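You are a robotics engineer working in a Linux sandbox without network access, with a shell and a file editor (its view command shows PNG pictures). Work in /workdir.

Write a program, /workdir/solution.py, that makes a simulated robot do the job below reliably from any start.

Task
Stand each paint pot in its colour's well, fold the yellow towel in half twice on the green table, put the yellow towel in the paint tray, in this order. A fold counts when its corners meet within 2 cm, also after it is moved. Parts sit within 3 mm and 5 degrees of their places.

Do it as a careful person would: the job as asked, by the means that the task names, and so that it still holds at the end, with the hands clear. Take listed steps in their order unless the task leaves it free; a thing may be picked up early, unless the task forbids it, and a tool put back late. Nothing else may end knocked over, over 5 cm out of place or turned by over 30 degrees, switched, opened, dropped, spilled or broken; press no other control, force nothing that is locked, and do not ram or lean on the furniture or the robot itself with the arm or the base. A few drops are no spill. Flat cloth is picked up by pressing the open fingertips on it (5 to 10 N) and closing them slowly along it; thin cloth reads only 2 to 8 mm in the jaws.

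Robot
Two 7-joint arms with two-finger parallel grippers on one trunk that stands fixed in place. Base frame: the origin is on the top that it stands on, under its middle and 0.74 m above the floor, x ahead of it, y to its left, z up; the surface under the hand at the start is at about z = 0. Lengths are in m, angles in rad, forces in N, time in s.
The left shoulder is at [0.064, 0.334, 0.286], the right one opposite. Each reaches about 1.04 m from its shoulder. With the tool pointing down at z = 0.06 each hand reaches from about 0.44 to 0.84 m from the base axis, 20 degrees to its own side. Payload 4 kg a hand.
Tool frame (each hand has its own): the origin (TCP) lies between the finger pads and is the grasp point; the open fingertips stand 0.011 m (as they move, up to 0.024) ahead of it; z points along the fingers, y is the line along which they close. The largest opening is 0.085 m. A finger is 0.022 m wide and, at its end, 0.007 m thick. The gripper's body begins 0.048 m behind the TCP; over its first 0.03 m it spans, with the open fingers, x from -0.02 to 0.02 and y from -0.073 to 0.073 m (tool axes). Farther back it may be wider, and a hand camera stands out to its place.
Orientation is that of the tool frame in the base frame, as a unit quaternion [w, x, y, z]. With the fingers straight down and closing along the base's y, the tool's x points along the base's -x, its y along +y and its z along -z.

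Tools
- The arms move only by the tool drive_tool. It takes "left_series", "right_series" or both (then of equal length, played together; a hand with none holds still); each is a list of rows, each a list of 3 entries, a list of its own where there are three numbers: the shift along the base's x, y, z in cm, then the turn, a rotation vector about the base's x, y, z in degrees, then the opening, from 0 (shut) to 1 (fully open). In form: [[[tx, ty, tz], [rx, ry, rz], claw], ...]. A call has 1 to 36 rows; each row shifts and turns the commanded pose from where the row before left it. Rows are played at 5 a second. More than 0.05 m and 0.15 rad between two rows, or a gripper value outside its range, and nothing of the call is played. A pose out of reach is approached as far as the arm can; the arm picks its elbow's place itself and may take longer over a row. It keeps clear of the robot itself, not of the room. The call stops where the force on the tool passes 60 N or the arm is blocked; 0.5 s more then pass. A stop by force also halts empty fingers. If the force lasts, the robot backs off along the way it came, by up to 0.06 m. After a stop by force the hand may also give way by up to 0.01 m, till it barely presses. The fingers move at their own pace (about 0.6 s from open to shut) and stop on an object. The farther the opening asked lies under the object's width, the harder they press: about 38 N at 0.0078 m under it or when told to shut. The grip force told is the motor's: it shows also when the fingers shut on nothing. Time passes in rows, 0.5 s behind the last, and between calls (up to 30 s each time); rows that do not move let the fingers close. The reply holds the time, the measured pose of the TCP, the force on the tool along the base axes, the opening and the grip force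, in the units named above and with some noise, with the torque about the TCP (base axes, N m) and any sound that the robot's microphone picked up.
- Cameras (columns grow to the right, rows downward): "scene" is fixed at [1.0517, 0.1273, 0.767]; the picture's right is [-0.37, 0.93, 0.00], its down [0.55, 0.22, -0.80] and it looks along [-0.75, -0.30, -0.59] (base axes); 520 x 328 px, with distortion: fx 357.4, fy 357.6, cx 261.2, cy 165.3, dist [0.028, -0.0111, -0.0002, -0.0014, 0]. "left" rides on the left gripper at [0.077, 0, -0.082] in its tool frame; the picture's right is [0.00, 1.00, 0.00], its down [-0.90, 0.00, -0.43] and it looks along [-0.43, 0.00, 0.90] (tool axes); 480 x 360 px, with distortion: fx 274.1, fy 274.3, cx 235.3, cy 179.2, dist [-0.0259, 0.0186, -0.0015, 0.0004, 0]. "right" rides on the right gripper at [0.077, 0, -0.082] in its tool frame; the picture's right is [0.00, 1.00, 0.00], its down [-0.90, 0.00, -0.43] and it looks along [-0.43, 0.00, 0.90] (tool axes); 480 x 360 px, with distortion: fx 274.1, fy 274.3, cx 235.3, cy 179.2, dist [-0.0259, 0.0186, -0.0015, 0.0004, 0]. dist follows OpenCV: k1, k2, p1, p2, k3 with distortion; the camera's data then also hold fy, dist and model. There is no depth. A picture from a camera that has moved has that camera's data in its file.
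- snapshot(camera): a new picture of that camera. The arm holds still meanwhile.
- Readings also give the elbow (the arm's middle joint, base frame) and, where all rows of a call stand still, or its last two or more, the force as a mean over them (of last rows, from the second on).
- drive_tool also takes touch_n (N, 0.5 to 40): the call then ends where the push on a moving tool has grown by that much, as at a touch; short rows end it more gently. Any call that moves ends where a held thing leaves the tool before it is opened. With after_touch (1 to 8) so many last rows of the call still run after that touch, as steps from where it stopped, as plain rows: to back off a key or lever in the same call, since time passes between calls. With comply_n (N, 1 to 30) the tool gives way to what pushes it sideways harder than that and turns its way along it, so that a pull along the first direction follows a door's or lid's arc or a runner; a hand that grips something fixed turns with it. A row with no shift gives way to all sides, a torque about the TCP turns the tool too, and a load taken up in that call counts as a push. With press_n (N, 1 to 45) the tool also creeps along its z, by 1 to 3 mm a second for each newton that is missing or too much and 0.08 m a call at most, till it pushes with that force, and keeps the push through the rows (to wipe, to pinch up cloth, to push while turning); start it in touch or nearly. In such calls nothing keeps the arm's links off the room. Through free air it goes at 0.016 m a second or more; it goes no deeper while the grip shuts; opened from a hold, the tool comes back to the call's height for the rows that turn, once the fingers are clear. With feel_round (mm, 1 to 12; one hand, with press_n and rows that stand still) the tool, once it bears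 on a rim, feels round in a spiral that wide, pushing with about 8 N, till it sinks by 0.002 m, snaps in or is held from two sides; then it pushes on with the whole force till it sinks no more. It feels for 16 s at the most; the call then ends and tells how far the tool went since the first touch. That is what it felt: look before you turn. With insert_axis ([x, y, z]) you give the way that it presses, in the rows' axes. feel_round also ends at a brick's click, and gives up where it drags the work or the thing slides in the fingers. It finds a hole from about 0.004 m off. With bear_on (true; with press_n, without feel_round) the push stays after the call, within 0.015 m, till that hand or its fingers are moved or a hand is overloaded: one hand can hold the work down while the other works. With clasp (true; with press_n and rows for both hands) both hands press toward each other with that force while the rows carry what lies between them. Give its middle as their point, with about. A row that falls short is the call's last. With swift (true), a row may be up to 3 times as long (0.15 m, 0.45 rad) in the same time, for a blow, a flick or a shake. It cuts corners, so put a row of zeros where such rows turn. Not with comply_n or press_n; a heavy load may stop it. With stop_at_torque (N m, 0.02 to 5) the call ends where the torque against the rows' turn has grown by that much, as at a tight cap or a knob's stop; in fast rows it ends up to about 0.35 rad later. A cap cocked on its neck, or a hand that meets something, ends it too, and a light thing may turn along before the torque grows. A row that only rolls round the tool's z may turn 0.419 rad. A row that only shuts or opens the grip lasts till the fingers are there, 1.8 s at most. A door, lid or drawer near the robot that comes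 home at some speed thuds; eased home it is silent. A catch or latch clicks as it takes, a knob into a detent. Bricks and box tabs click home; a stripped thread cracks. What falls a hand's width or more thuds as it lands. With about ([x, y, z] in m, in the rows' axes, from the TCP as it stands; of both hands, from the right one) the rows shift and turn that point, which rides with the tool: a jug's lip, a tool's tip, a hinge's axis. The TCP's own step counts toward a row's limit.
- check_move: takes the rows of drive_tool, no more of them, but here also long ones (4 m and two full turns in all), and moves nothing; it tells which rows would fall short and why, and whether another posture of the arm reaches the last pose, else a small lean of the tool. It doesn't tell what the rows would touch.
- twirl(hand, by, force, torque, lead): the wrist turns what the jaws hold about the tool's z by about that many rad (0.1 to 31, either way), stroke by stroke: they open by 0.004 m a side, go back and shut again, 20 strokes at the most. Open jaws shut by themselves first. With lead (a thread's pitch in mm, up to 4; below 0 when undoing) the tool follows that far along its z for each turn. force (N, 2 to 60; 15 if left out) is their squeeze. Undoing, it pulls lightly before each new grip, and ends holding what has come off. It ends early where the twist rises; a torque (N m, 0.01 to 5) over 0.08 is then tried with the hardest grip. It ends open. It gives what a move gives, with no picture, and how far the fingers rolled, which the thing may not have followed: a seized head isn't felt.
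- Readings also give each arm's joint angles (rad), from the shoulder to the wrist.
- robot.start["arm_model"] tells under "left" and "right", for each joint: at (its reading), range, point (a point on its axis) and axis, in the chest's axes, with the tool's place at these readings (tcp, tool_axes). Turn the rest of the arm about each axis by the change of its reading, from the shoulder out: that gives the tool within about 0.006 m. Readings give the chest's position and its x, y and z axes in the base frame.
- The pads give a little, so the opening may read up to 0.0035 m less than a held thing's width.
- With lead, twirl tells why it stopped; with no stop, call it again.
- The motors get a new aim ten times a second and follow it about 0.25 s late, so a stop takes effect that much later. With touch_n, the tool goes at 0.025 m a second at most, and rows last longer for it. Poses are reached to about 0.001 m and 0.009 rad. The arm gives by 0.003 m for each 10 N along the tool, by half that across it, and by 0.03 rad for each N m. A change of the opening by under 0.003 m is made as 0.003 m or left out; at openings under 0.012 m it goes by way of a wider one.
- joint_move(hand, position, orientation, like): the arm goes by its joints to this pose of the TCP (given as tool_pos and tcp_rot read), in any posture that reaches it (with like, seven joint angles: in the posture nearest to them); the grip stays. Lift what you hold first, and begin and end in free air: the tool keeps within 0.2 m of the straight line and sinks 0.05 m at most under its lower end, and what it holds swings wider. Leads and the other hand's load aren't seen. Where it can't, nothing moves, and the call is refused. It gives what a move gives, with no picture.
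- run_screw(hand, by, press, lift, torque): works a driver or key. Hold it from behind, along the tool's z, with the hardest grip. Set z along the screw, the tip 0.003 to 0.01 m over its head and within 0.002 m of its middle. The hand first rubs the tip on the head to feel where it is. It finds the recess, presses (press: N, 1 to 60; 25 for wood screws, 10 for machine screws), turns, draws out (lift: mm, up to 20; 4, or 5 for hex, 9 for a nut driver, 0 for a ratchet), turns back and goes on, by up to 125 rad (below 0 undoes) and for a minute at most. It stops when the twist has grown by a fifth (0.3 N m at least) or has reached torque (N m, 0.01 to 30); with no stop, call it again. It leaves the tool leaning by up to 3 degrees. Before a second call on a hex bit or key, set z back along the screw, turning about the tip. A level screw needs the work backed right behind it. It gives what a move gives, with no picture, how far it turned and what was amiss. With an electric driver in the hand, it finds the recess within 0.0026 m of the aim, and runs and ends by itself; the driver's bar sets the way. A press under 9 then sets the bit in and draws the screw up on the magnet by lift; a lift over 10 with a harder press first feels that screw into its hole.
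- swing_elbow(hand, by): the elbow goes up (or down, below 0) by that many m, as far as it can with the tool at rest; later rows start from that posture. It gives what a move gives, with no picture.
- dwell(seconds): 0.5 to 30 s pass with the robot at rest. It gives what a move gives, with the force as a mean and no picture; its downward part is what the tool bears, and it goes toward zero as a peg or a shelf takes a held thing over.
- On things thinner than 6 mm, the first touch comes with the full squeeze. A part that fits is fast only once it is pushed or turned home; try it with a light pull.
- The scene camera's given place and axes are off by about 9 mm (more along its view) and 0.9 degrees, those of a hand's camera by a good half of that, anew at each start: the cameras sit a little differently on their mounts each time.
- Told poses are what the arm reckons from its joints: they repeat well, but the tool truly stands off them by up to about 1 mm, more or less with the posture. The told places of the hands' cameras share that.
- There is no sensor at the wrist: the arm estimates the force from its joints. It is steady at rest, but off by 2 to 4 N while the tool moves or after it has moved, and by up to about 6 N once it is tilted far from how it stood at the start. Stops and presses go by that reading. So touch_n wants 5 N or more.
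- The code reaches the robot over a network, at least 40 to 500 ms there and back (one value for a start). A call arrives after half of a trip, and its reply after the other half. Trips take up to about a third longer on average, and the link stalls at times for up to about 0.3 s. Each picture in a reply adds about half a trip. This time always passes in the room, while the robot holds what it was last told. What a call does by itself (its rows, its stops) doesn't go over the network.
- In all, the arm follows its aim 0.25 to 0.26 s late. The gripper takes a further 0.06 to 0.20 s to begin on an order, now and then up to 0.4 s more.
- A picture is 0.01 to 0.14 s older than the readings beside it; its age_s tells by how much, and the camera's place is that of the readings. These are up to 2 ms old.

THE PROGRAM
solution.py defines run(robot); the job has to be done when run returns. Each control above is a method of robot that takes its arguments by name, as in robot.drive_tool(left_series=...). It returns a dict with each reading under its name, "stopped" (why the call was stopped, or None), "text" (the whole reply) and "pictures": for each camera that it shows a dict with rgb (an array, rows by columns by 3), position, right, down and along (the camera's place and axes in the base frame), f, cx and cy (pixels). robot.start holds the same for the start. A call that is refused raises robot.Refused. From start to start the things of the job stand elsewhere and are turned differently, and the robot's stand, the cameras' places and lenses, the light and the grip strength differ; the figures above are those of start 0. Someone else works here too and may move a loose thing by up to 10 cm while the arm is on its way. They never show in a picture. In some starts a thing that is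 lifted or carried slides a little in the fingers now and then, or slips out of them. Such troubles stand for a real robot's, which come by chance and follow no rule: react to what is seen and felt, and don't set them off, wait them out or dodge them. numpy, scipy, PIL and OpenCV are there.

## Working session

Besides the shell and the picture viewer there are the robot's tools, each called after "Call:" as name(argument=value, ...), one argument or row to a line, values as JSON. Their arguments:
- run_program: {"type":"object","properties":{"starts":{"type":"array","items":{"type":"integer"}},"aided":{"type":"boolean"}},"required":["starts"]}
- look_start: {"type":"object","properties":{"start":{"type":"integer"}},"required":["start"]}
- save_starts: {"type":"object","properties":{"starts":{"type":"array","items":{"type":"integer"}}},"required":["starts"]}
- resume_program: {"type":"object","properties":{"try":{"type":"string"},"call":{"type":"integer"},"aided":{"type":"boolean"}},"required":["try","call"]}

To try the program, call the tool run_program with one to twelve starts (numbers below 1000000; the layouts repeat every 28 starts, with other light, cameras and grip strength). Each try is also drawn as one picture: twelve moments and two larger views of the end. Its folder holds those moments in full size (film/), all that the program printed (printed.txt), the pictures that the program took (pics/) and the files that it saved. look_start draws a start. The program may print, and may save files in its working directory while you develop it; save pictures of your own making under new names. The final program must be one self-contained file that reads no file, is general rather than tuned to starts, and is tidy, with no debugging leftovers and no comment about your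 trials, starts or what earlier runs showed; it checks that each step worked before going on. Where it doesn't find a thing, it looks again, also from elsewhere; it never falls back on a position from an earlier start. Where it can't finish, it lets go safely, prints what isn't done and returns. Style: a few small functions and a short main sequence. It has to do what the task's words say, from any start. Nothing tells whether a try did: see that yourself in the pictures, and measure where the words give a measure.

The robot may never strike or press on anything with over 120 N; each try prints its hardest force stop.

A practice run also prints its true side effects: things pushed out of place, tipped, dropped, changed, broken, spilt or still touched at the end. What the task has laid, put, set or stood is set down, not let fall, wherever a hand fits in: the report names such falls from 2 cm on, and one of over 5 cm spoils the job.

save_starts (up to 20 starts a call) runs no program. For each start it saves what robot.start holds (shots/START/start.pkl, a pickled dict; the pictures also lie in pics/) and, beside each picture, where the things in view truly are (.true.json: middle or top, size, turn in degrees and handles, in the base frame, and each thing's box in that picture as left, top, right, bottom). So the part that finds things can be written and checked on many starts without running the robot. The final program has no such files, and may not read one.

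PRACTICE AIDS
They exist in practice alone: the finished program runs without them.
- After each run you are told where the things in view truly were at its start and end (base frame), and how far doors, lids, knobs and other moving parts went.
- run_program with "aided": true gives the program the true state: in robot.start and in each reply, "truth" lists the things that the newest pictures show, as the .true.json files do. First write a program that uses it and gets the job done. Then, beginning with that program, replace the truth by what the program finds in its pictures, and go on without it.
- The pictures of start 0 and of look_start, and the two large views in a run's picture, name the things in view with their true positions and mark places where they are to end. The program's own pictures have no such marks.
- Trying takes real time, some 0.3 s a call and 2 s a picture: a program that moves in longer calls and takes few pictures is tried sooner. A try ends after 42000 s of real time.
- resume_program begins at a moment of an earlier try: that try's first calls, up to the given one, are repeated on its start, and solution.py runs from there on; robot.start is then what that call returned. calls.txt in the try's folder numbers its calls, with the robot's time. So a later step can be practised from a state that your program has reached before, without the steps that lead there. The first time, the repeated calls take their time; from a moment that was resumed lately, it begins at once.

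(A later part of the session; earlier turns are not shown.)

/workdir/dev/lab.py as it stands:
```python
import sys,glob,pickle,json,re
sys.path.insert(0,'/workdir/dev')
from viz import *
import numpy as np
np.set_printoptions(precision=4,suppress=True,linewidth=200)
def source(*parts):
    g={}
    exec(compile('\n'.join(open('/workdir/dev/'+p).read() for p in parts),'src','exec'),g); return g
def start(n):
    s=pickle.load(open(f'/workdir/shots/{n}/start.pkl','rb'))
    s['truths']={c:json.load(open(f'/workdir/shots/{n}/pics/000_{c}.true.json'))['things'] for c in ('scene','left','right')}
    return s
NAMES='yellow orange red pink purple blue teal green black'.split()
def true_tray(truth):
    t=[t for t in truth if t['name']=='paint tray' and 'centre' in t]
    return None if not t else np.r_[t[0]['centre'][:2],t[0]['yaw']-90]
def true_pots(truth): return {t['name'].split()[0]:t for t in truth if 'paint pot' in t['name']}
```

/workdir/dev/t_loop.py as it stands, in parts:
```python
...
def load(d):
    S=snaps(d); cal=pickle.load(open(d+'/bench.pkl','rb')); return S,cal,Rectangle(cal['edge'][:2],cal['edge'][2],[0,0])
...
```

Call:
run_program(
  starts=[57,93,112,115,117,118,120,123,126,131,136,139],
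  aided=true,
)

```text
start 57: the program ran to its end; ended at 638 s after 322 calls; force stops 0; side effects: none; picture: runs/020_start57/film.png
truly, at the start (base frame, m): yellow paint pot middle [0.449, -0.435, 0.024], turned -30.0 degrees; orange paint pot middle [0.24, -0.523, 0.024], turned 116.0 degrees; red paint pot middle [0.236, -0.662, 0.024], turned 3.0 degrees; pink paint pot middle [0.328, -0.601, 0.024], turned 136.0 degrees; purple paint pot middle [0.445, -0.72, 0.024], turned -179.0 degrees; blue paint pot middle [0.256, -0.385, 0.024], turned 142.0 degrees; teal paint pot middle [0.12, -0.574, 0.024], turned -56.0 degrees; green paint pot middle [0.351, -0.737, 0.024], turned 108.0 degrees; black paint pot middle [0.165, -0.727, 0.024], turned -89.0 degrees; yellow towel middle [0.243, -0.219, 0.021], its own corners [[0.277, -0.342, 0.001], [0.295, -0.209, 0.001], [0.166, -0.125, 0.001], [0.218, -0.331, 0.001]], 26% lying open; green table top [0.151, -0.2, 0.0], turned -90.0 degrees; paint tray top [0.286, 0.135, 0.005], turned 90.0 degrees; paint tray middle [0.286, 0.11, 0.013], turned 90.0 degrees; folded orange shirt middle [0.279, -1.07, 0.031], turned 91.0 degrees; folded orange shirt middle [0.276, -1.074, 0.01], turned 89.0 degrees
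truly, at the end (base frame, m): yellow paint pot middle [0.436, 0.008, 0.029], turned -15.0 degrees; orange paint pot middle [0.398, 0.008, 0.029], turned 156.0 degrees; red paint pot middle [0.36, 0.009, 0.029], turned 62.0 degrees; pink paint pot middle [0.322, 0.009, 0.029], turned 179.0 degrees; purple paint pot middle [0.284, 0.009, 0.029], turned -134.0 degrees; blue paint pot middle [0.246, 0.01, 0.029], turned -144.0 degrees; teal paint pot middle [0.208, 0.009, 0.029], turned 19.0 degrees; green paint pot middle [0.17, 0.009, 0.029], turned -131.0 degrees; black paint pot middle [0.132, 0.009, 0.029], turned -14.0 degrees; yellow towel middle [0.294, 0.133, 0.01], its own corners [[0.394, 0.193, 0.01], [0.394, 0.199, 0.007], [0.383, 0.202, 0.007], [0.387, 0.196, 0.006]], 26% lying open; green table top [0.151, -0.2, 0.0], turned -90.0 degrees; paint tray top [0.285, 0.135, 0.005], turned 90.0 degrees
t=638 spread 15

start 93: the program ran to its end; ended at 723 s after 370 calls; force stops 0; side effects: none; picture: runs/020_start93/film.png
truly, at the start (base frame, m): yellow paint pot middle [0.381, -0.569, 0.024], turned 129.0 degrees; orange paint pot middle [0.265, -0.616, 0.024], turned -10.0 degrees; red paint pot middle [0.264, -0.401, 0.024], turned 143.0 degrees; pink paint pot middle [0.137, -0.543, 0.024], turned 122.0 degrees; purple paint pot middle [0.381, -0.733, 0.024], turned -64.0 degrees; blue paint pot middle [0.153, -0.705, 0.024], turned 39.0 degrees; teal paint pot middle [0.364, -0.637, 0.024], turned 113.0 degrees; green paint pot middle [0.148, -0.432, 0.024], turned 10.0 degrees; black paint pot middle [0.027, -0.553, 0.024], turned 95.0 degrees; yellow towel middle [0.204, -0.199, 0.022], its own corners [[0.194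, -0.337, 0.001], [0.252, -0.198, 0.001], [0.155, -0.095, 0.001], [0.127, -0.241, 0.001]], 22% lying open; green table top [0.151, -0.2, 0.0], turned -90.0 degrees; paint tray top [0.286, 0.135, 0.005], turned 90.0 degrees; paint tray middle [0.286, 0.11, 0.013], turned 90.0 degrees; folded orange shirt middle [0.279, -1.07, 0.031], turned 91.0 degrees; folded orange shirt middle [0.276, -1.074, 0.01], turned 89.0 degrees
truly, at the end (base frame, m): yellow paint pot middle [0.438, 0.009, 0.029], turned 159.0 degrees; orange paint pot middle [0.4, 0.009, 0.029], turned 50.0 degrees; red paint pot middle [0.362, 0.01, 0.029], turned -141.0 degrees; pink paint pot middle [0.323, 0.009, 0.029], turned -163.0 degrees; purple paint pot middle [0.285, 0.009, 0.029], turned -19.0 degrees; blue paint pot middle [0.248, 0.009, 0.029], turned 59.0 degrees; teal paint pot middle [0.21, 0.009, 0.029], turned 158.0 degrees; green paint pot middle [0.171, 0.009, 0.029], turned 56.0 degrees; black paint pot middle [0.134, 0.009, 0.029], turned -160.0 degrees; yellow towel middle [0.294, 0.13, 0.009], its own corners [[0.389, 0.201, 0.01], [0.39, 0.195, 0.01], [0.385, 0.201, 0.006], [0.385, 0.202, 0.008]], 26% lying open; green table top [0.151, -0.2, 0.0], turned -90.0 degrees; paint tray top [0.286, 0.135, 0.005], turned 90.0 degrees
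t=723 spread 9

start 112: the program ran to its end; ended at 577 s after 283 calls; force stops 0; side effects: none; picture: runs/020_start112/film.png
truly, at the start (base frame, m): yellow paint pot middle [0.406, -0.467, 0.024], turned -103.0 degrees; orange paint pot middle [0.235, -0.465, 0.024], turned 100.0 degrees; red paint pot middle [0.33, -0.571, 0.024], turned -37.0 degrees; pink paint pot middle [0.148, -0.45, 0.024], turned -28.0 degrees; purple paint pot middle [0.463, -0.483, 0.024], turned -162.0 degrees; blue paint pot middle [0.374, -0.725, 0.024], turned 22.0 degrees; teal paint pot middle [0.205, -0.586, 0.024], turned 17.0 degrees; green paint pot middle [-0.043, -0.53, 0.024], turned 102.0 degrees; black paint pot middle [0.401, -0.38, 0.024], turned -54.0 degrees; yellow towel middle [0.258, -0.171, 0.024], its own corners [[0.239, -0.29, 0.001], [0.306, -0.167, 0.001], [0.224, -0.055, 0.001], [0.139, -0.228, 0.001]], 23% lying open; green table top [0.151, -0.2, 0.0], turned -90.0 degrees; paint tray top [0.286, 0.135, 0.005], turned 90.0 degrees; paint tray middle [0.286, 0.11, 0.013], turned 90.0 degrees
truly, at the end (base frame, m): yellow paint pot middle [0.44, 0.01, 0.029], turned -88.0 degrees; orange paint pot middle [0.402, 0.011, 0.029], turned 145.0 degrees; red paint pot middle [0.364, 0.011, 0.029], turned 8.0 degrees; pink paint pot middle [0.325, 0.01, 0.029], turned 93.0 degrees; purple paint pot middle [0.287, 0.011, 0.029], turned -148.0 degrees; blue paint pot middle [0.249, 0.011, 0.029], turned 67.0 degrees; teal paint pot middle [0.211, 0.011, 0.029], turned 78.0 degrees; green paint pot middle [0.173, 0.011, 0.029], turned -138.0 degrees; black paint pot middle [0.136, 0.01, 0.029], turned -40.0 degrees; yellow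 towel middle [0.293, 0.137, 0.009], its own corners [[0.391, 0.197, 0.012], [0.389, 0.204, 0.009], [0.388, 0.205, 0.008], [0.387, 0.2, 0.006]], 27% lying open; green table top [0.151, -0.2, 0.0], turned -90.0 degrees; paint tray top [0.287, 0.136, 0.005], turned 90.0 degrees
t=577 spread 9

start 115: the program ran to its end; ended at 609 s after 317 calls; force stops 0; side effects: none; picture: runs/020_start115/film.png
truly, at the start (base frame, m): yellow paint pot middle [0.438, -0.488, 0.024], turned -142.0 degrees; orange paint pot middle [0.264, -0.609, 0.024], turned -32.0 degrees; red paint pot middle [0.352, -0.596, 0.024], turned 91.0 degrees; pink paint pot middle [0.087, -0.505, 0.024], turned 115.0 degrees; purple paint pot middle [0.425, -0.589, 0.024], turned 55.0 degrees; blue paint pot middle [0.184, -0.558, 0.024], turned 180.0 degrees; teal paint pot middle [0.219, -0.426, 0.024], turned -169.0 degrees; green paint pot middle [0.335, -0.402, 0.024], turned 161.0 degrees; black paint pot middle [0.062, -0.598, 0.024], turned -78.0 degrees; yellow towel middle [0.228, -0.175, 0.022], its own corners [[0.235, -0.297, 0.001], [0.276, -0.163, 0.001], [0.188, -0.057, 0.001], [0.143, -0.253, 0.001]], 25% lying open; green table top [0.151, -0.2, 0.0], turned -90.0 degrees; paint tray top [0.286, 0.135, 0.005], turned 90.0 degrees; paint tray middle [0.286, 0.11, 0.013], turned 90.0 degrees
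truly, at the end (base frame, m): yellow paint pot middle [0.437, 0.008, 0.029], turned -112.0 degrees; orange paint pot middle [0.399, 0.008, 0.029], turned 28.0 degrees; red paint pot middle [0.361, 0.009, 0.029], turned 135.0 degrees; pink paint pot middle [0.322, 0.008, 0.029], turned -171.0 degrees; purple paint pot middle [0.285, 0.008, 0.029], turned 85.0 degrees; blue paint pot middle [0.247, 0.009, 0.029], turned -121.0 degrees; teal paint pot middle [0.208, 0.008, 0.029], turned -140.0 degrees; green paint pot middle [0.17, 0.009, 0.029], turned 176.0 degrees; black paint pot middle [0.133, 0.009, 0.029], turned 12.0 degrees; yellow towel middle [0.291, 0.133, 0.009], its own corners [[0.388, 0.194, 0.012], [0.385, 0.202, 0.009], [0.386, 0.203, 0.008], [0.386, 0.197, 0.006]], 26% lying open; green table top [0.151, -0.2, 0.0], turned -90.0 degrees; paint tray top [0.285, 0.135, 0.005], turned 90.0 degrees
t=609 spread 10

start 117: the program ran to its end; ended at 734 s after 360 calls; force stops 0; side effects: none; picture: runs/020_start117/film.png
truly, at the start (base frame, m): yellow paint pot middle [0.369, -0.648, 0.024], turned 160.0 degrees; orange paint pot middle [0.358, -0.532, 0.024], turned 157.0 degrees; red paint pot middle [0.138, -0.622, 0.024], turned 101.0 degrees; pink paint pot middle [0.062, -0.524, 0.024], turned -138.0 degrees; purple paint pot middle [0.449, -0.59, 0.024], turned -146.0 degrees; blue paint pot middle [0.231, -0.624, 0.024], turned 47.0 degrees; teal paint pot middle [0.256, -0.389, 0.024], turned -82.0 degrees; green paint pot middle [0.241, -0.55, 0.024], turned 96.0 degrees; black paint pot middle [0.371, -0.439, 0.024], turned -137.0 degrees; yellow towel middle [0.283, -0.225, 0.023], its own corners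 [[0.27, -0.358, 0.001], [0.337, -0.225, 0.001], [0.255, -0.1, 0.001], [0.178, -0.272, 0.001]], 24% lying open; green table top [0.151, -0.2, 0.0], turned -90.0 degrees; paint tray top [0.286, 0.135, 0.005], turned 90.0 degrees; folded orange shirt middle [0.279, -1.07, 0.031], turned 91.0 degrees; folded orange shirt middle [0.276, -1.074, 0.01], turned 89.0 degrees; paint tray middle [0.286, 0.11, 0.013], turned 90.0 degrees
truly, at the end (base frame, m): yellow paint pot middle [0.437, 0.009, 0.029], turned -156.0 degrees; orange paint pot middle [0.399, 0.009, 0.029], turned -173.0 degrees; red paint pot middle [0.361, 0.01, 0.029], turned 175.0 degrees; pink paint pot middle [0.323, 0.01, 0.029], turned 120.0 degrees; purple paint pot middle [0.285, 0.009, 0.029], turned -117.0 degrees; blue paint pot middle [0.247, 0.009, 0.029], turned 107.0 degrees; teal paint pot middle [0.209, 0.009, 0.029], turned 173.0 degrees; green paint pot middle [0.171, 0.009, 0.029], turned 141.0 degrees; black paint pot middle [0.133, 0.01, 0.029], turned -122.0 degrees; yellow towel middle [0.295, 0.142, 0.009], its own corners [[0.397, 0.2, 0.012], [0.396, 0.204, 0.008], [0.392, 0.206, 0.008], [0.392, 0.2, 0.006]], 27% lying open; green table top [0.151, -0.2, 0.0], turned -90.0 degrees; paint tray top [0.285, 0.135, 0.005], turned 90.0 degrees
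t=734 spread 9

start 118: the program ran to its end; ended at 875 s after 540 calls; force stops 0; side effects: none; picture: runs/020_start118/film.png
truly, at the start (base frame, m): yellow paint pot middle [0.006, -0.095, 0.024], turned 22.0 degrees; orange paint pot middle [0.113, 0.059, 0.024], turned -44.0 degrees; red paint pot middle [0.169, -0.231, 0.024], turned -82.0 degrees; pink paint pot middle [-0.054, -0.223, 0.024], turned 137.0 degrees; purple paint pot middle [0.092, -0.13, 0.024], turned 157.0 degrees; blue paint pot middle [0.293, -0.108, 0.024], turned 161.0 degrees; teal paint pot middle [0.236, -0.163, 0.024], turned -87.0 degrees; green paint pot middle [-0.077, -0.066, 0.024], turned 126.0 degrees; black paint pot middle [0.178, -0.316, 0.024], turned 90.0 degrees; yellow towel middle [0.351, 0.049, 0.022], its own corners [[0.23, 0.019, 0.001], [0.368, 0.0, 0.001], [0.448, 0.126, 0.001], [0.26, 0.1, 0.001]], 24% lying open; green table top [0.248, 0.176, 0.0], turned -135.0 degrees; paint tray top [0.58, 0.318, 0.005], turned 45.0 degrees; paint tray middle [0.563, 0.3, 0.013], turned 45.0 degrees
truly, at the end (base frame, m): yellow paint pot middle [0.599, 0.122, 0.029], turned 67.0 degrees; orange paint pot middle [0.573, 0.149, 0.029], turned -74.0 degrees; red paint pot middle [0.546, 0.176, 0.029], turned -68.0 degrees; pink paint pot middle [0.52, 0.202, 0.029], turned -134.0 degrees; purple paint pot middle [0.492, 0.23, 0.029], turned -158.0 degrees; blue paint pot middle [0.465, 0.256, 0.029], turned 176.0 degrees; teal paint pot middle [0.439, 0.283, 0.029], turned -58.0 degrees; green paint pot middle [0.411, 0.31, 0.029], turned 142.0 degrees; black paint pot middle [0.385, 0.337, 0.029], turned 60.0 degrees; yellow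 towel middle [0.394, -0.004, 0.002], its own corners [[0.353, -0.176, 0.001], [0.356, -0.171, 0.005], [0.566, 0.03, 0.004], [0.566, 0.028, 0.001]], 51% lying open; green table top [0.248, 0.176, 0.0], turned -135.0 degrees; paint tray top [0.581, 0.318, 0.005], turned 45.0 degrees; paint tray middle [0.563, 0.301, 0.013], turned 45.0 degrees
time up
t=875 spread 296

start 120: the program ran to its end; ended at 733 s after 351 calls; force stops 0; side effects: none; picture: runs/020_start120/film.png
truly, at the start (base frame, m): yellow paint pot middle [0.36, -0.145, 0.024], turned 75.0 degrees; orange paint pot middle [0.361, -0.069, 0.024], turned -74.0 degrees; red paint pot middle [0.278, -0.28, 0.024], turned -17.0 degrees; pink paint pot middle [0.067, -0.169, 0.024], turned 170.0 degrees; purple paint pot middle [0.117, -0.235, 0.024], turned 124.0 degrees; blue paint pot middle [0.427, -0.254, 0.024], turned 131.0 degrees; teal paint pot middle [0.395, 0.039, 0.024], turned 90.0 degrees; green paint pot middle [0.103, -0.003, 0.024], turned -114.0 degrees; black paint pot middle [0.33, 0.014, 0.024], turned -32.0 degrees; yellow towel middle [0.325, 0.135, 0.023], its own corners [[0.292, 0.024, 0.001], [0.373, 0.123, 0.001], [0.312, 0.259, 0.001], [0.202, 0.066, 0.001]], 26% lying open; green table top [0.151, 0.2, 0.0], turned -90.0 degrees; paint tray top [0.286, 0.535, 0.005], turned 90.0 degrees; paint tray middle [0.286, 0.51, 0.013], turned 90.0 degrees
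truly, at the end (base frame, m): yellow paint pot middle [0.436, 0.408, 0.029], turned 135.0 degrees; orange paint pot middle [0.398, 0.409, 0.029], turned -14.0 degrees; red paint pot middle [0.361, 0.409, 0.029], turned 59.0 degrees; pink paint pot middle [0.322, 0.408, 0.029], turned -161.0 degrees; purple paint pot middle [0.284, 0.408, 0.029], turned 109.0 degrees; blue paint pot middle [0.246, 0.409, 0.029], turned -79.0 degrees; teal paint pot middle [0.208, 0.409, 0.029], turned 136.0 degrees; green paint pot middle [0.171, 0.409, 0.029], turned -84.0 degrees; black paint pot middle [0.132, 0.409, 0.029], turned 58.0 degrees; yellow towel middle [0.319, -0.027, 0.005], its own corners [[0.452, -0.129, 0.006], [0.236, -0.054, 0.005], [0.216, 0.117, 0.001], [0.478, 0.093, 0.002]], 55% lying open; green table top [0.151, 0.2, 0.0], turned -90.0 degrees; paint tray top [0.285, 0.535, 0.005], turned 90.0 degrees; paint tray middle [0.285, 0.51, 0.013], turned 90.0 degrees
time up
t=733 spread 341

start 123: the program ran to its end; ended at 18 s after 6 calls; force stops 0; side effects: none; picture: runs/020_start123/film.png
truly, at the start (base frame, m): yellow paint pot middle [0.162, -0.326, 0.024], turned 50.0 degrees; orange paint pot middle [0.275, -0.507, 0.024], turned -3.0 degrees; red paint pot middle [0.126, -0.562, 0.024], turned 138.0 degrees; pink paint pot middle [0.191, -0.589, 0.024], turned -71.0 degrees; purple paint pot middle [0.271, -0.415, 0.024], turned 78.0 degrees; blue paint pot middle [0.323, -0.36, 0.024], turned 87.0 degrees; teal paint pot middle [0.379, -0.373, 0.024], turned -178.0 degrees; green paint pot middle [0.214, -0.483, 0.024], turned -123.0 degrees; black paint pot middle [0.373, -0.557, 0.024], turned 88.0 degrees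; yellow towel middle [0.287, -0.172, 0.021], its own corners [[0.248, -0.305, 0.002], [0.349, -0.189, 0.001], [0.295, -0.052, 0.001], [0.143, -0.161, 0.001]], 29% lying open; green table top [0.151, -0.15, 0.0], turned -90.0 degrees; paint tray top [0.286, 0.185, 0.005], turned 90.0 degrees; paint tray middle [0.286, 0.16, 0.013], turned 90.0 degrees
truly, at the end (base frame, m): yellow paint pot middle [0.162, -0.326, 0.024], turned 50.0 degrees; orange paint pot middle [0.275, -0.507, 0.024], turned -3.0 degrees; red paint pot middle [0.126, -0.562, 0.024], turned 138.0 degrees; pink paint pot middle [0.191, -0.589, 0.024], turned -71.0 degrees; purple paint pot middle [0.271, -0.415, 0.024], turned 78.0 degrees; blue paint pot middle [0.323, -0.36, 0.024], turned 87.0 degrees; teal paint pot middle [0.379, -0.373, 0.024], turned -178.0 degrees; green paint pot middle [0.214, -0.483, 0.024], turned -123.0 degrees; black paint pot middle [0.373, -0.557, 0.024], turned 88.0 degrees; yellow towel middle [0.287, -0.172, 0.021], its own corners [[0.248, -0.305, 0.002], [0.349, -0.189, 0.001], [0.295, -0.052, 0.001], [0.143, -0.161, 0.001]], 29% lying open; green table top [0.151, -0.15, 0.0], turned -90.0 degrees; paint tray top [0.286, 0.185, 0.005], turned 90.0 degrees
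Not done: the pots and the towel; the green table with the paint tray was not found.

start 126: the program ran to its end; ended at 864 s after 452 calls; force stops 0; side effects: none; picture: runs/020_start126/film.png
truly, at the start (base frame, m): yellow paint pot middle [0.452, -0.594, 0.024], turned 26.0 degrees; orange paint pot middle [0.186, -0.423, 0.024], turned 129.0 degrees; red paint pot middle [0.444, -0.397, 0.024], turned 144.0 degrees; pink paint pot middle [0.119, -0.554, 0.024], turned 94.0 degrees; purple paint pot middle [0.19, -0.734, 0.024], turned -39.0 degrees; blue paint pot middle [0.341, -0.729, 0.024], turned -56.0 degrees; teal paint pot middle [0.242, -0.523, 0.024], turned -67.0 degrees; green paint pot middle [0.187, -0.584, 0.024], turned 85.0 degrees; black paint pot middle [0.455, -0.467, 0.024], turned 151.0 degrees; yellow towel middle [0.306, -0.305, 0.024], its own corners [[0.279, -0.43, 0.001], [0.346, -0.306, 0.001], [0.277, -0.188, 0.001], [0.213, -0.348, 0.001]], 21% lying open; green table top [0.151, -0.2, 0.0], turned -90.0 degrees; paint tray top [0.286, 0.135, 0.005], turned 90.0 degrees; paint tray middle [0.286, 0.11, 0.013], turned 90.0 degrees; folded orange shirt middle [0.279, -1.07, 0.031], turned 91.0 degrees; folded orange shirt middle [0.276, -1.074, 0.01], turned 89.0 degrees
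truly, at the end (base frame, m): yellow paint pot middle [0.439, 0.009, 0.029], turned 60.0 degrees; orange paint pot middle [0.401, 0.009, 0.029], turned -126.0 degrees; red paint pot middle [0.362, 0.01, 0.029], turned 159.0 degrees; pink paint pot middle [0.325, 0.01, 0.029], turned 170.0 degrees; purple paint pot middle [0.286, 0.01, 0.029], turned 30.0 degrees; blue paint pot middle [0.249, 0.009, 0.029], turned 12.0 degrees; teal paint pot middle [0.211, 0.01, 0.029], turned -23.0 degrees; green paint pot middle [0.173, 0.01, 0.029], turned 136.0 degrees; black paint pot middle [0.135, 0.01, 0.029], turned -163.0 degrees; yellow towel middle [0.364, -0.214, 0.004], its own corners [[0.297, -0.122, 0.008], [0.296, -0.116, 0.004], [0.296, -0.115, 0.003], [0.301, -0.116, 0.001]], 26% lying open; green table top [0.151, -0.2, 0.0], turned -90.0 degrees; paint tray top [0.287, 0.135, 0.005], turned 90.0 degrees; paint tray middle [0.287, 0.11, 0.013], turned 90.0 degrees
time up
t=864 spread 10

start 131: the program ran to its end; ended at 1058 s after 445 calls; force stops 0; side effects: paint pot black on the floor; picture: runs/020_start131/film.png
truly, at the start (base frame, m): yellow paint pot middle [0.453, -0.144, 0.024], turned -116.0 degrees; orange paint pot middle [0.375, -0.148, 0.024], turned 51.0 degrees; red paint pot middle [0.347, -0.06, 0.024], turned -58.0 degrees; pink paint pot middle [-0.065, -0.101, 0.024], turned -117.0 degrees; purple paint pot middle [0.199, -0.165, 0.024], turned -111.0 degrees; blue paint pot middle [0.209, 0.024, 0.024], turned 144.0 degrees; teal paint pot middle [0.004, -0.113, 0.024], turned -127.0 degrees; green paint pot middle [0.074, 0.061, 0.024], turned -36.0 degrees; black paint pot middle [0.423, -0.028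, 0.024], turned 50.0 degrees; yellow towel middle [0.236, 0.218, 0.022], its own corners [[0.21, 0.091, 0.001], [0.293, 0.215, 0.001], [0.219, 0.333, 0.001], [0.148, 0.165, 0.005]], 23% lying open; paint tray top [0.286, 0.535, 0.005], turned 90.0 degrees; paint tray middle [0.286, 0.51, 0.013], turned 90.0 degrees
truly, at the end (base frame, m): yellow paint pot middle [0.436, 0.408, 0.029], turned -67.0 degrees; orange paint pot middle [0.398, 0.408, 0.029], turned 111.0 degrees; red paint pot middle [0.36, 0.409, 0.029], turned 9.0 degrees; pink paint pot middle [0.322, 0.409, 0.029], turned -72.0 degrees; purple paint pot middle [0.284, 0.408, 0.029], turned -31.0 degrees; blue paint pot middle [0.246, 0.408, 0.029], turned -156.0 degrees; teal paint pot middle [0.208, 0.409, 0.029], turned -98.0 degrees; green paint pot middle [0.17, 0.409, 0.029], turned -50.0 degrees; yellow towel middle [0.235, 0.222, 0.02], its own corners [[0.211, 0.091, 0.001], [0.293, 0.215, 0.001], [0.217, 0.339, 0.001], [0.162, 0.166, 0.005]], 25% lying open; green table top [0.151, 0.2, 0.0], turned -90.0 degrees; paint tray top [0.285, 0.534, 0.005], turned 90.0 degrees; folded orange shirt middle [0.279, -0.67, 0.031], turned 91.0 degrees; folded orange shirt middle [0.276, -0.674, 0.01], turned 89.0 degrees
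time up

start 136: the program ran to its end; ended at 1020 s after 421 calls; force stops 0; side effects: none; picture: runs/020_start136/film.png
truly, at the start (base frame, m): yellow paint pot middle [0.082, -0.035, 0.024], turned -12.0 degrees; orange paint pot middle [0.159, -0.208, 0.024], turned 170.0 degrees; red paint pot middle [0.17, -0.108, 0.024], turned -161.0 degrees; pink paint pot middle [0.107, -0.136, 0.024], turned 37.0 degrees; purple paint pot middle [0.331, -0.345, 0.024], turned -150.0 degrees; blue paint pot middle [0.017, -0.126, 0.024], turned -130.0 degrees; teal paint pot middle [0.35, -0.235, 0.024], turned -105.0 degrees; green paint pot middle [0.141, -0.303, 0.024], turned -115.0 degrees; black paint pot middle [0.254, -0.042, 0.024], turned 83.0 degrees; yellow towel middle [0.215, 0.22, 0.021], its own corners [[0.182, 0.098, 0.001], [0.265, 0.205, 0.001], [0.209, 0.343, 0.001], [0.174, 0.138, 0.003]], 24% lying open; paint tray top [0.286, 0.535, 0.005], turned 90.0 degrees; paint tray middle [0.286, 0.51, 0.013], turned 90.0 degrees
truly, at the end (base frame, m): yellow paint pot middle [0.438, 0.409, 0.029], turned 30.0 degrees; orange paint pot middle [0.399, 0.409, 0.029], turned -130.0 degrees; red paint pot middle [0.362, 0.409, 0.029], turned -86.0 degrees; pink paint pot middle [0.323, 0.41, 0.029], turned 66.0 degrees; purple paint pot middle [0.327, -0.378, 0.017], turned 169.0 degrees; blue paint pot middle [0.246, 0.409, 0.029], turned -99.0 degrees; teal paint pot middle [0.209, 0.409, 0.029], turned 29.0 degrees; green paint pot middle [0.17, 0.41, 0.029], turned -116.0 degrees; black paint pot middle [0.133, 0.41, 0.029], turned 143.0 degrees; yellow towel middle [0.215, 0.22, 0.021], its own corners [[0.182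, 0.098, 0.001], [0.265, 0.205, 0.001], [0.209, 0.343, 0.001], [0.174, 0.138, 0.003]], 24% lying open; green table top [0.151, 0.2, 0.0], turned -90.0 degrees; paint tray top [0.286, 0.535, 0.005], turned 90.0 degrees; paint tray middle [0.285, 0.51, 0.013], turned 90.0 degrees; folded orange shirt middle [0.279, -0.67, 0.031], turned 91.0 degrees; folded orange shirt middle [0.276, -0.674, 0.01], turned 89.0 degrees
time up

start 139: the program ran to its end; ended at 928 s after 435 calls; force stops 0; side effects: none; picture: runs/020_start139/film.png
truly, at the start (base frame, m): yellow paint pot middle [0.246, -0.743, 0.024], turned 103.0 degrees; orange paint pot middle [0.134, -0.61, 0.024], turned -173.0 degrees; red paint pot middle [0.474, -0.562, 0.024], turned -29.0 degrees; pink paint pot middle [0.186, -0.689, 0.024], turned -163.0 degrees; purple paint pot middle [0.407, -0.448, 0.024], turned 71.0 degrees; blue paint pot middle [0.041, -0.505, 0.024], turned 72.0 degrees; teal paint pot middle [0.15, -0.35, 0.024], turned 74.0 degrees; green paint pot middle [0.217, -0.564, 0.024], turned -30.0 degrees; black paint pot middle [0.301, -0.572, 0.024], turned 126.0 degrees; yellow towel middle [0.245, -0.243, 0.025], its own corners [[0.186, -0.343, 0.001], [0.29, -0.253, 0.001], [0.253, -0.119, 0.001], [0.113, -0.267, 0.001]], 23% lying open; green table top [0.151, -0.2, 0.0], turned -90.0 degrees; paint tray top [0.286, 0.135, 0.005], turned 90.0 degrees; paint tray middle [0.286, 0.11, 0.013], turned 90.0 degrees; folded orange shirt middle [0.279, -1.07, 0.031], turned 91.0 degrees; folded orange shirt middle [0.276, -1.074, 0.01], turned 89.0 degrees
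truly, at the end (base frame, m): yellow paint pot middle [0.438, 0.009, 0.029], turned 163.0 degrees; orange paint pot middle [0.401, 0.009, 0.029], turned -98.0 degrees; red paint pot middle [0.362, 0.009, 0.029], turned 5.0 degrees; pink paint pot middle [0.324, 0.009, 0.029], turned -85.0 degrees; purple paint pot middle [0.286, 0.01, 0.029], turned 85.0 degrees; blue paint pot middle [0.247, 0.01, 0.029], turned 161.0 degrees; teal paint pot middle [0.21, 0.01, 0.029], turned 75.0 degrees; green paint pot middle [0.172, 0.01, 0.029], turned 29.0 degrees; black paint pot middle [0.135, 0.01, 0.029], turned 171.0 degrees; yellow towel middle [0.292, 0.134, 0.009], its own corners [[0.389, 0.199, 0.013], [0.386, 0.201, 0.009], [0.388, 0.203, 0.007], [0.385, 0.2, 0.006]], 26% lying open; green table top [0.151, -0.2, 0.0], turned -90.0 degrees; paint tray top [0.286, 0.135, 0.005], turned 90.0 degrees
t=928 spread 8
```

```bash
cd /workdir
cat runs/020_start123/log.txt | cut -c1-200; ls runs/020_start123 runs/020_start123/pics; python3 dev/stage.py 020; python3 dev/stage2.py 020
```

```text
[1] snap scene 
[2] t=8.8 r=31 L 33  [0.1986, 0.6289, 0.2802] F [1.2, 0.1, 0.0] gap 0.0853 q [-0.3, 0.1, 0.9, 1.9, -0.1, 1.2, 0.1]  
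[4] snap scene 
[5] t=17.7 r=54 R 16  [0.199, -0.6285, 0.2797] F [0.0, -0.5, -1.2] gap 0.0853 q [-1.0, 0.1, 0.1, 1.9, -0.0, 1.2, 0.0]  
[6] snap scene 
runs/020_start123:
calls.txt
film
film.png
log.txt
pics
printed.txt
s001_scene.pkl
s004_scene.pkl
s006_scene.pkl
solution.py

runs/020_start123/pics:
000_left.json
000_left.png
000_right.json
000_right.png
000_scene.json
000_scene.png
001_scene.json
001_scene.png
005_scene.json
005_scene.png
008_scene.json
008_scene.png
020_start112 up [2 1] F1 up-lo L,R    2    8   -5    4 | seen-true   -1  -14   -1   -3 | lo moved    0    1    7    0 | z    2    4
020_start115 up [2 1] F1 up-lo L,R    2    3   -2    5 | seen-true    1  -35    3   -3 | lo moved    2    1    1    0 | z    3    3
020_start117 up [2 1] F1 up-lo L,R    5    5    1    6 | seen-true    0  -12    4   -5 | lo moved    1    1    1   -1 | z    2    3
020_start139 up [2 1] F1 up-lo L,R  -10    2   -2    7 | seen-true    2  -27    3   -1 | lo moved    2    1    1    0 | z    5    4
020_start57 up [2 1] F1 up-lo L,R   -1    3    0    6 | seen-true    1  -29    2   -3 | lo moved    2    1    5    0 | z    2    4
020_start93 up [3 0] F1 up-lo L,R    0   -2    3    5 | seen-true    1  -22    2   -2 | lo moved    7   -1    0    0 | z    4    2
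start112 | across   -7   -9   -4 >   -5   -4    3 | along    1   -2    1 >    1    1    5 >    1    2    4 | z    6    8    9   12 | spread   10    9 lo moved  -12    1
start115 | across   -3   -3    3 >   -6   -5    3 | along    1   -5   -3 >    1   -4   -1 >    0   -1    2 | z    6    8    9   12 | spread   10   10 lo moved  -16    6
start117 | across   -6   -6   -4 >   -6   -4    0 | along    2    3    4 >    2    4    4 >    0    4    5 | z    6    8    8   12 | spread    8    9 lo moved  -11    2
start139 | across   -1   -1    2 >   -3   -1    1 | along   -4   -8   -4 >   -3   -7   -3 >    3    1    4 | z    6    7    9   13 | spread    9    8 lo moved  -13    4
start57 | across   -4   -5   -2 >   -6   -3    3 | along   -1    3    4 >   -1    4    4 >   -4    7    7 | z    6    7    7   10 | spread    7   15 lo moved  -15    0
start93 | across    0   -1    2 >   -1    0    6 | along   -1    3    1 >   -1    3    1 >    0    4    5 | z    6    8   10   10 | spread    5    9 lo moved   -9    0
```

```bash
cd /workdir; python3 - <<'E'
import cv2,numpy as np
ims=[cv2.imread('runs/020_start123/pics/%s.png'%n) for n in ('001_scene','005_scene','008_scene')]+[cv2.imread('shots/11/pics/000_scene.png')]
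ims=[cv2.resize(i,(780,492),interpolation=cv2.INTER_CUBIC) for i in ims]
cv2.imwrite('viz/s123.png',np.vstack([np.hstack(ims[:2]),np.hstack(ims[2:])]))
E
cat dev/t_scene.py
```

```text
from lab import *
import time
G=source('p1_motion.py','p2_vision.py','p3_pots.py'); globals().update(G)
class R: pass
for n in range(28):
    s=start(n); r=R(); r.start=s; r.snapshot=lambda camera:s; arms=Arms(r); eyes=Eyes(arms); pic=eyes.picture('scene'); tr=true_tray(s['truths']['scene']); T=Rectangle(tr[:2],tr[2],TRAY_HALF)
    q,table=find_table(pic); t1=time.time()
    q2,tray=find_tray(pic,Rectangle(table.middle,0,[0.5,0.5]),range(0,360,5),0.006)
    q3,_=find_tray(pic,Rectangle(table.middle,0,[0.5,0.5]),T.yaw+np.arange(30,331,5),0.006)
    tt=Rectangle(T.world([-0.135,-0.31]),T.yaw,TABLE_HALF)
    print(n,'table %.2f'%q,tt.local(table.middle).round(3),round(table.yaw-tt.yaw,1),'tray %.2f wrong %.2f'%(q2,q3),T.local(tray.middle).round(3),tray.yaw-T.yaw,'%.1f'%(time.time()-t1))
```

View /workdir/viz/s123.png

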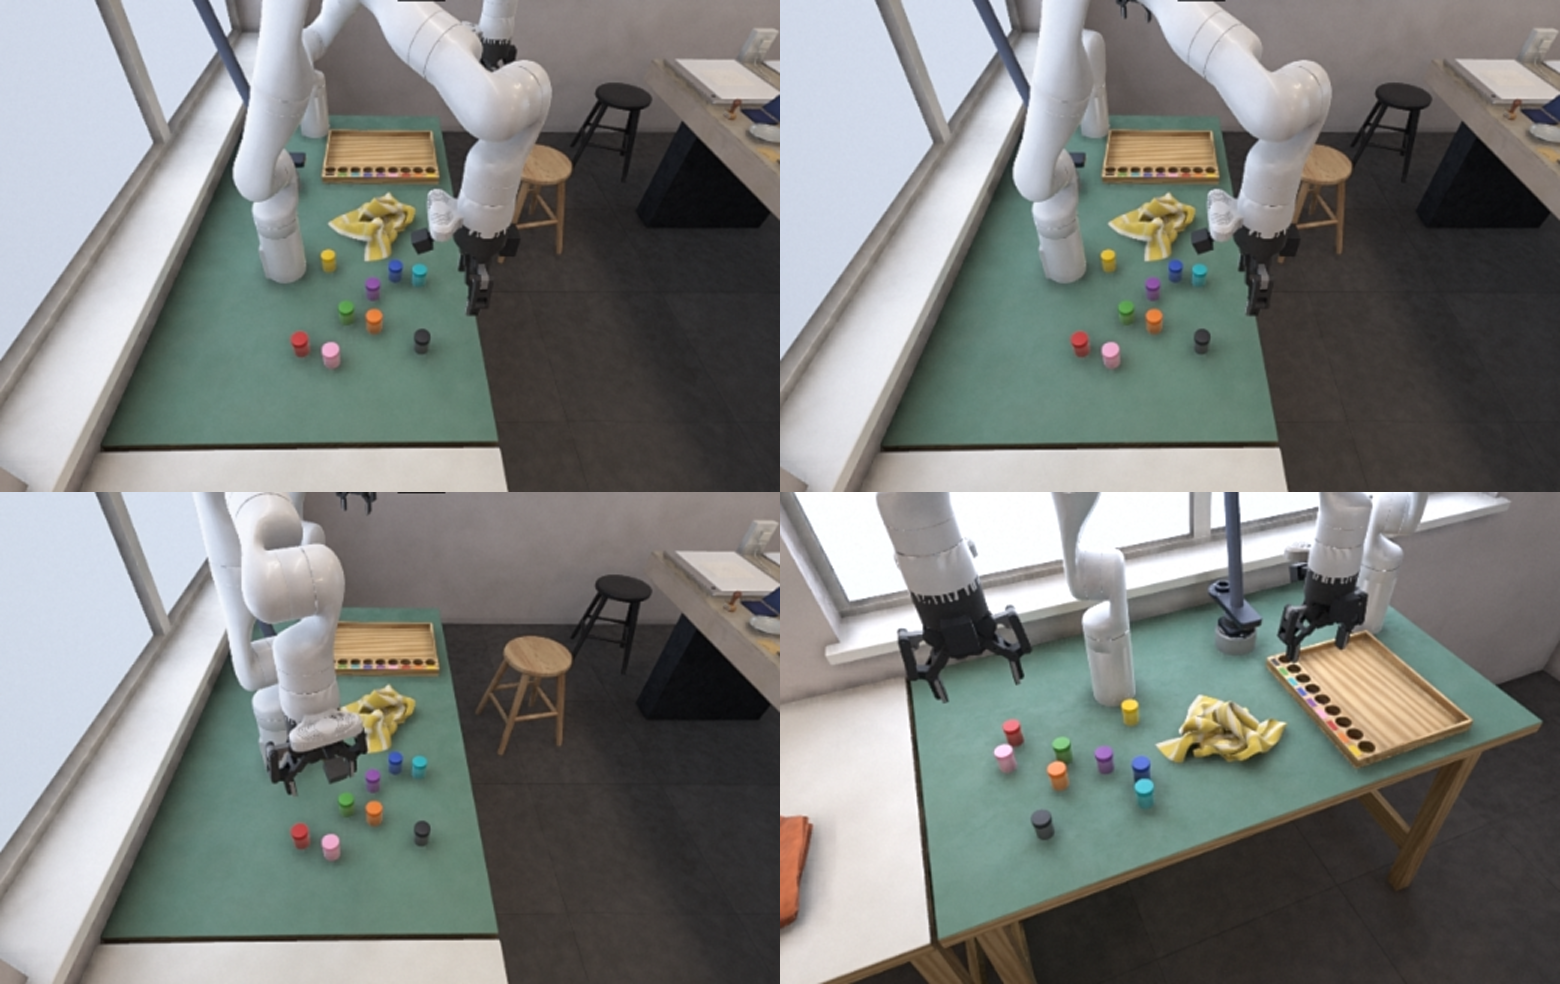

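Call:
save_starts(
  starts=[200,201,202,203,204,205,206,207,208,209,210,211,212,213,214,215,216,217,218,123],
)

```text
shots/200: start.pkl, pics/000_scene.true.json, pics/000_right.true.json, pics/000_left.true.json
shots/201: start.pkl, pics/000_scene.true.json, pics/000_right.true.json, pics/000_left.true.json
shots/202: start.pkl, pics/000_scene.true.json, pics/000_right.true.json, pics/000_left.true.json
shots/203: start.pkl, pics/000_scene.true.json, pics/000_right.true.json, pics/000_left.true.json
shots/204: start.pkl, pics/000_scene.true.json, pics/000_right.true.json, pics/000_left.true.json
shots/205: start.pkl, pics/000_scene.true.json, pics/000_right.true.json, pics/000_left.true.json
shots/206: start.pkl, pics/000_scene.true.json, pics/000_right.true.json, pics/000_left.true.json
shots/207: start.pkl, pics/000_scene.true.json, pics/000_right.true.json, pics/000_left.true.json
shots/208: start.pkl, pics/000_scene.true.json, pics/000_right.true.json, pics/000_left.true.json
shots/209: start.pkl, pics/000_scene.true.json, pics/000_right.true.json, pics/000_left.true.json
shots/210: start.pkl, pics/000_scene.true.json, pics/000_right.true.json, pics/000_left.true.json
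shots/211: start.pkl, pics/000_scene.true.json, pics/000_right.true.json, pics/000_left.true.json
shots/212: start.pkl, pics/000_scene.true.json, pics/000_right.true.json, pics/000_left.true.json
shots/213: start.pkl, pics/000_scene.true.json, pics/000_right.true.json, pics/000_left.true.json
shots/214: start.pkl, pics/000_scene.true.json, pics/000_right.true.json, pics/000_left.true.json
shots/215: start.pkl, pics/000_scene.true.json, pics/000_right.true.json, pics/000_left.true.json
shots/216: start.pkl, pics/000_scene.true.json, pics/000_right.true.json, pics/000_left.true.json
shots/217: start.pkl, pics/000_scene.true.json, pics/000_right.true.json, pics/000_left.true.json
shots/218: start.pkl, pics/000_scene.true.json, pics/000_right.true.json, pics/000_left.true.json
shots/123: start.pkl, pics/000_scene.true.json, pics/000_right.true.json, pics/000_left.true.json
```

```bash
cd /workdir; python3 - <<'E'
import pickle,glob,numpy as np
np.set_printoptions(precision=2,suppress=True)
import json
for f in sorted(glob.glob('runs/*/pics/000_scene.json')+glob.glob('shots/*/pics/000_scene.json')):
    p=json.load(open(f)); a=np.array(p['along']); h=np.degrees(np.arctan2(a[1],a[0]))%360
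    if abs(h-180)>50 or a[2]>-0.45: print(f.split('/')[1],np.array(p['position']),a,int(h),int(p['f']))
E
ls shots | wc -l
```

```text
005_start24 [0.47 1.09 0.8 ] [-0.37 -0.69 -0.63] 241 432
006_start24 [0.47 1.09 0.8 ] [-0.37 -0.69 -0.63] 241 432
006_start9 [ 0.66 -0.98  0.85] [-0.42  0.51 -0.75] 129 273
007_start43 [ 0.52 -0.89  1.04] [-0.28  0.45 -0.85] 121 258
007_start99 [ 0.47 -0.86  1.06] [-0.24  0.43 -0.87] 119 251
008_start43 [ 0.52 -0.89  1.04] [-0.28  0.45 -0.85] 121 258
008_start99 [ 0.47 -0.86  1.06] [-0.24  0.43 -0.87] 119 251
009_start43 [ 0.52 -0.89  1.04] [-0.28  0.45 -0.85] 121 258
009_start99 [ 0.47 -0.86  1.06] [-0.24  0.43 -0.87] 119 251
012_start24 [0.47 1.09 0.8 ] [-0.37 -0.69 -0.63] 241 432
012_start43 [ 0.52 -0.89  1.04] [-0.28  0.45 -0.85] 121 258
012_start52 [ 0.95 -0.73  1.01] [-0.47  0.56 -0.69] 129 404
012_start9 [ 0.66 -0.98  0.85] [-0.42  0.51 -0.75] 129 273
013_start10 [ 0.53 -1.    0.88] [-0.3   0.55 -0.78] 118 256
013_start24 [0.47 1.09 0.8 ] [-0.37 -0.69 -0.63] 241 432
013_start9 [ 0.66 -0.98  0.85] [-0.42  0.51 -0.75] 129 273
014_start10 [ 0.53 -1.    0.88] [-0.3   0.55 -0.78] 118 256
014_start22 [ 0.49 -0.87  1.02] [-0.22  0.47 -0.86] 114 245
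014_start24 [0.47 1.09 0.8 ] [-0.37 -0.69 -0.63] 241 432
014_start9 [ 0.66 -0.98  0.85] [-0.42  0.51 -0.75] 129 273
015_start10 [ 0.53 -1.    0.88] [-0.3   0.55 -0.78] 118 256
015_start22 [ 0.49 -0.87  1.02] [-0.22  0.47 -0.86] 114 245
015_start24 [0.47 1.09 0.8 ] [-0.37 -0.69 -0.63] 241 432
015_start9 [ 0.66 -0.98  0.85] [-0.42  0.51 -0.75] 129 273
016_start24 [0.47 1.09 0.8 ] [-0.37 -0.69 -0.63] 241 432
016_start9 [ 0.66 -0.98  0.85] [-0.42  0.51 -0.75] 129 273
017_start52 [ 0.95 -0.73  1.01] [-0.47  0.56 -0.69] 129 404
017_start92 [ 0.72 -0.62  0.7 ] [-0.43  0.59 -0.68] 126 310
017_start99 [ 0.47 -0.86  1.06] [-0.24  0.43 -0.87] 119 251
018_start32 [ 0.49 -1.01  0.9 ] [-0.27  0.56 -0.78] 115 258
018_start40 [ 0.66 -0.59  0.86] [-0.4   0.57 -0.72] 125 399
018_start48 [ 0.52 -0.94  0.94] [-0.27  0.52 -0.81] 117 250
018_start50 [ 0.34 -0.9   1.05] [-0.13  0.49 -0.86] 105 250
019_start68 [-0.04 -0.46  1.07] [ 0.08  0.48 -0.88] 80 268
019_start76 [ 0.73 -0.92  1.32] [-0.32  0.41 -0.86] 128 337
020_start115 [ 0.48 -0.94  0.96] [-0.21  0.53 -0.82] 111 250
020_start120 [0.57 1.   0.85] [-0.45 -0.61 -0.65] 233 411
020_start123 [ 0.3  -1.09  0.8 ] [ 0.01  0.73 -0.69] 89 297
10 [ 0.53 -1.    0.88] [-0.3   0.55 -0.78] 118 256
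123 [ 0.3  -1.09  0.8 ] [ 0.01  0.73 -0.69] 89 297
204 [0.4  1.17 0.72] [-0.34 -0.76 -0.55] 245 415
207 [ 0.36 -0.97  0.94] [-0.09  0.6  -0.79] 98 264
214 [0.37 1.16 0.75] [-0.3  -0.74 -0.6 ] 247 429
22 [ 0.49 -0.87  1.02] [-0.22  0.47 -0.86] 114 245
24 [0.47 1.09 0.8 ] [-0.37 -0.69 -0.63] 241 432
26 [ 0.45 -1.    0.93] [-0.29  0.53 -0.8 ] 118 252
4 [ 0.66 -1.11  1.23] [-0.34  0.49 -0.8 ] 124 343
9 [ 0.66 -0.98  0.85] [-0.42  0.51 -0.75] 129 273
48
```

Call:
save_starts(
  starts=[219,220,221,222,223,224,225,226,227,228,229,230,231,232,233,234,235,236,237,238],
)

```text
shots/219: start.pkl, pics/000_scene.true.json, pics/000_right.true.json, pics/000_left.true.json
shots/220: start.pkl, pics/000_scene.true.json, pics/000_right.true.json, pics/000_left.true.json
shots/221: start.pkl, pics/000_scene.true.json, pics/000_right.true.json, pics/000_left.true.json
shots/222: start.pkl, pics/000_scene.true.json, pics/000_right.true.json, pics/000_left.true.json
shots/223: start.pkl, pics/000_scene.true.json, pics/000_right.true.json, pics/000_left.true.json
shots/224: start.pkl, pics/000_scene.true.json, pics/000_right.true.json, pics/000_left.true.json
shots/225: start.pkl, pics/000_scene.true.json, pics/000_right.true.json, pics/000_left.true.json
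shots/226: start.pkl, pics/000_scene.true.json, pics/000_right.true.json, pics/000_left.true.json
shots/227: start.pkl, pics/000_scene.true.json, pics/000_right.true.json, pics/000_left.true.json
shots/228: start.pkl, pics/000_scene.true.json, pics/000_right.true.json, pics/000_left.true.json
shots/229: start.pkl, pics/000_scene.true.json, pics/000_right.true.json, pics/000_left.true.json
shots/230: start.pkl, pics/000_scene.true.json, pics/000_right.true.json, pics/000_left.true.json
shots/231: start.pkl, pics/000_scene.true.json, pics/000_right.true.json, pics/000_left.true.json
shots/232: start.pkl, pics/000_scene.true.json, pics/000_right.true.json, pics/000_left.true.json
shots/233: start.pkl, pics/000_scene.true.json, pics/000_right.true.json, pics/000_left.true.json
shots/234: start.pkl, pics/000_scene.true.json, pics/000_right.true.json, pics/000_left.true.json
shots/235: start.pkl, pics/000_scene.true.json, pics/000_right.true.json, pics/000_left.true.json
shots/236: start.pkl, pics/000_scene.true.json, pics/000_right.true.json, pics/000_left.true.json
shots/237: start.pkl, pics/000_scene.true.json, pics/000_right.true.json, pics/000_left.true.json
shots/238: start.pkl, pics/000_scene.true.json, pics/000_right.true.json, pics/000_left.true.json
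```

Call:
save_starts(
  starts=[239,240,241,242,243,244,245,246,247,248,249,250,251,252,253,254,255,256,257,258],
)

```text
shots/239: start.pkl, pics/000_scene.true.json, pics/000_right.true.json, pics/000_left.true.json
shots/240: start.pkl, pics/000_scene.true.json, pics/000_right.true.json, pics/000_left.true.json
shots/241: start.pkl, pics/000_scene.true.json, pics/000_right.true.json, pics/000_left.true.json
shots/242: start.pkl, pics/000_scene.true.json, pics/000_right.true.json, pics/000_left.true.json
shots/243: start.pkl, pics/000_scene.true.json, pics/000_right.true.json, pics/000_left.true.json
shots/244: start.pkl, pics/000_scene.true.json, pics/000_right.true.json, pics/000_left.true.json
shots/245: start.pkl, pics/000_scene.true.json, pics/000_right.true.json, pics/000_left.true.json
shots/246: start.pkl, pics/000_scene.true.json, pics/000_right.true.json, pics/000_left.true.json
shots/247: start.pkl, pics/000_scene.true.json, pics/000_right.true.json, pics/000_left.true.json
shots/248: start.pkl, pics/000_scene.true.json, pics/000_right.true.json, pics/000_left.true.json
shots/249: start.pkl, pics/000_scene.true.json, pics/000_right.true.json, pics/000_left.true.json
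shots/250: start.pkl, pics/000_scene.true.json, pics/000_right.true.json, pics/000_left.true.json
shots/251: start.pkl, pics/000_scene.true.json, pics/000_right.true.json, pics/000_left.true.json
shots/252: start.pkl, pics/000_scene.true.json, pics/000_right.true.json, pics/000_left.true.json
shots/253: start.pkl, pics/000_scene.true.json, pics/000_right.true.json, pics/000_left.true.json
shots/254: start.pkl, pics/000_scene.true.json, pics/000_right.true.json, pics/000_left.true.json
shots/255: start.pkl, pics/000_scene.true.json, pics/000_right.true.json, pics/000_left.true.json
shots/256: start.pkl, pics/000_scene.true.json, pics/000_right.true.json, pics/000_left.true.json
shots/257: start.pkl, pics/000_scene.true.json, pics/000_right.true.json, pics/000_left.true.json
shots/258: start.pkl, pics/000_scene.true.json, pics/000_right.true.json, pics/000_left.true.json
```

Call:
save_starts(
  starts=[259,260,261,262,263,264,265,266,267,268,269,270,271,272,273,274,275,276,277,278],
)

```text
shots/259: start.pkl, pics/000_scene.true.json, pics/000_right.true.json, pics/000_left.true.json
shots/260: start.pkl, pics/000_scene.true.json, pics/000_right.true.json, pics/000_left.true.json
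shots/261: start.pkl, pics/000_scene.true.json, pics/000_right.true.json, pics/000_left.true.json
shots/262: start.pkl, pics/000_scene.true.json, pics/000_right.true.json, pics/000_left.true.json
shots/263: start.pkl, pics/000_scene.true.json, pics/000_right.true.json, pics/000_left.true.json
shots/264: start.pkl, pics/000_scene.true.json, pics/000_right.true.json, pics/000_left.true.json
shots/265: start.pkl, pics/000_scene.true.json, pics/000_right.true.json, pics/000_left.true.json
shots/266: start.pkl, pics/000_scene.true.json, pics/000_right.true.json, pics/000_left.true.json
shots/267: start.pkl, pics/000_scene.true.json, pics/000_right.true.json, pics/000_left.true.json
shots/268: start.pkl, pics/000_scene.true.json, pics/000_right.true.json, pics/000_left.true.json
shots/269: start.pkl, pics/000_scene.true.json, pics/000_right.true.json, pics/000_left.true.json
shots/270: start.pkl, pics/000_scene.true.json, pics/000_right.true.json, pics/000_left.true.json
shots/271: start.pkl, pics/000_scene.true.json, pics/000_right.true.json, pics/000_left.true.json
shots/272: start.pkl, pics/000_scene.true.json, pics/000_right.true.json, pics/000_left.true.json
shots/273: start.pkl, pics/000_scene.true.json, pics/000_right.true.json, pics/000_left.true.json
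shots/274: start.pkl, pics/000_scene.true.json, pics/000_right.true.json, pics/000_left.true.json
shots/275: start.pkl, pics/000_scene.true.json, pics/000_right.true.json, pics/000_left.true.json
shots/276: start.pkl, pics/000_scene.true.json, pics/000_right.true.json, pics/000_left.true.json
shots/277: start.pkl, pics/000_scene.true.json, pics/000_right.true.json, pics/000_left.true.json
shots/278: start.pkl, pics/000_scene.true.json, pics/000_right.true.json, pics/000_left.true.json
```

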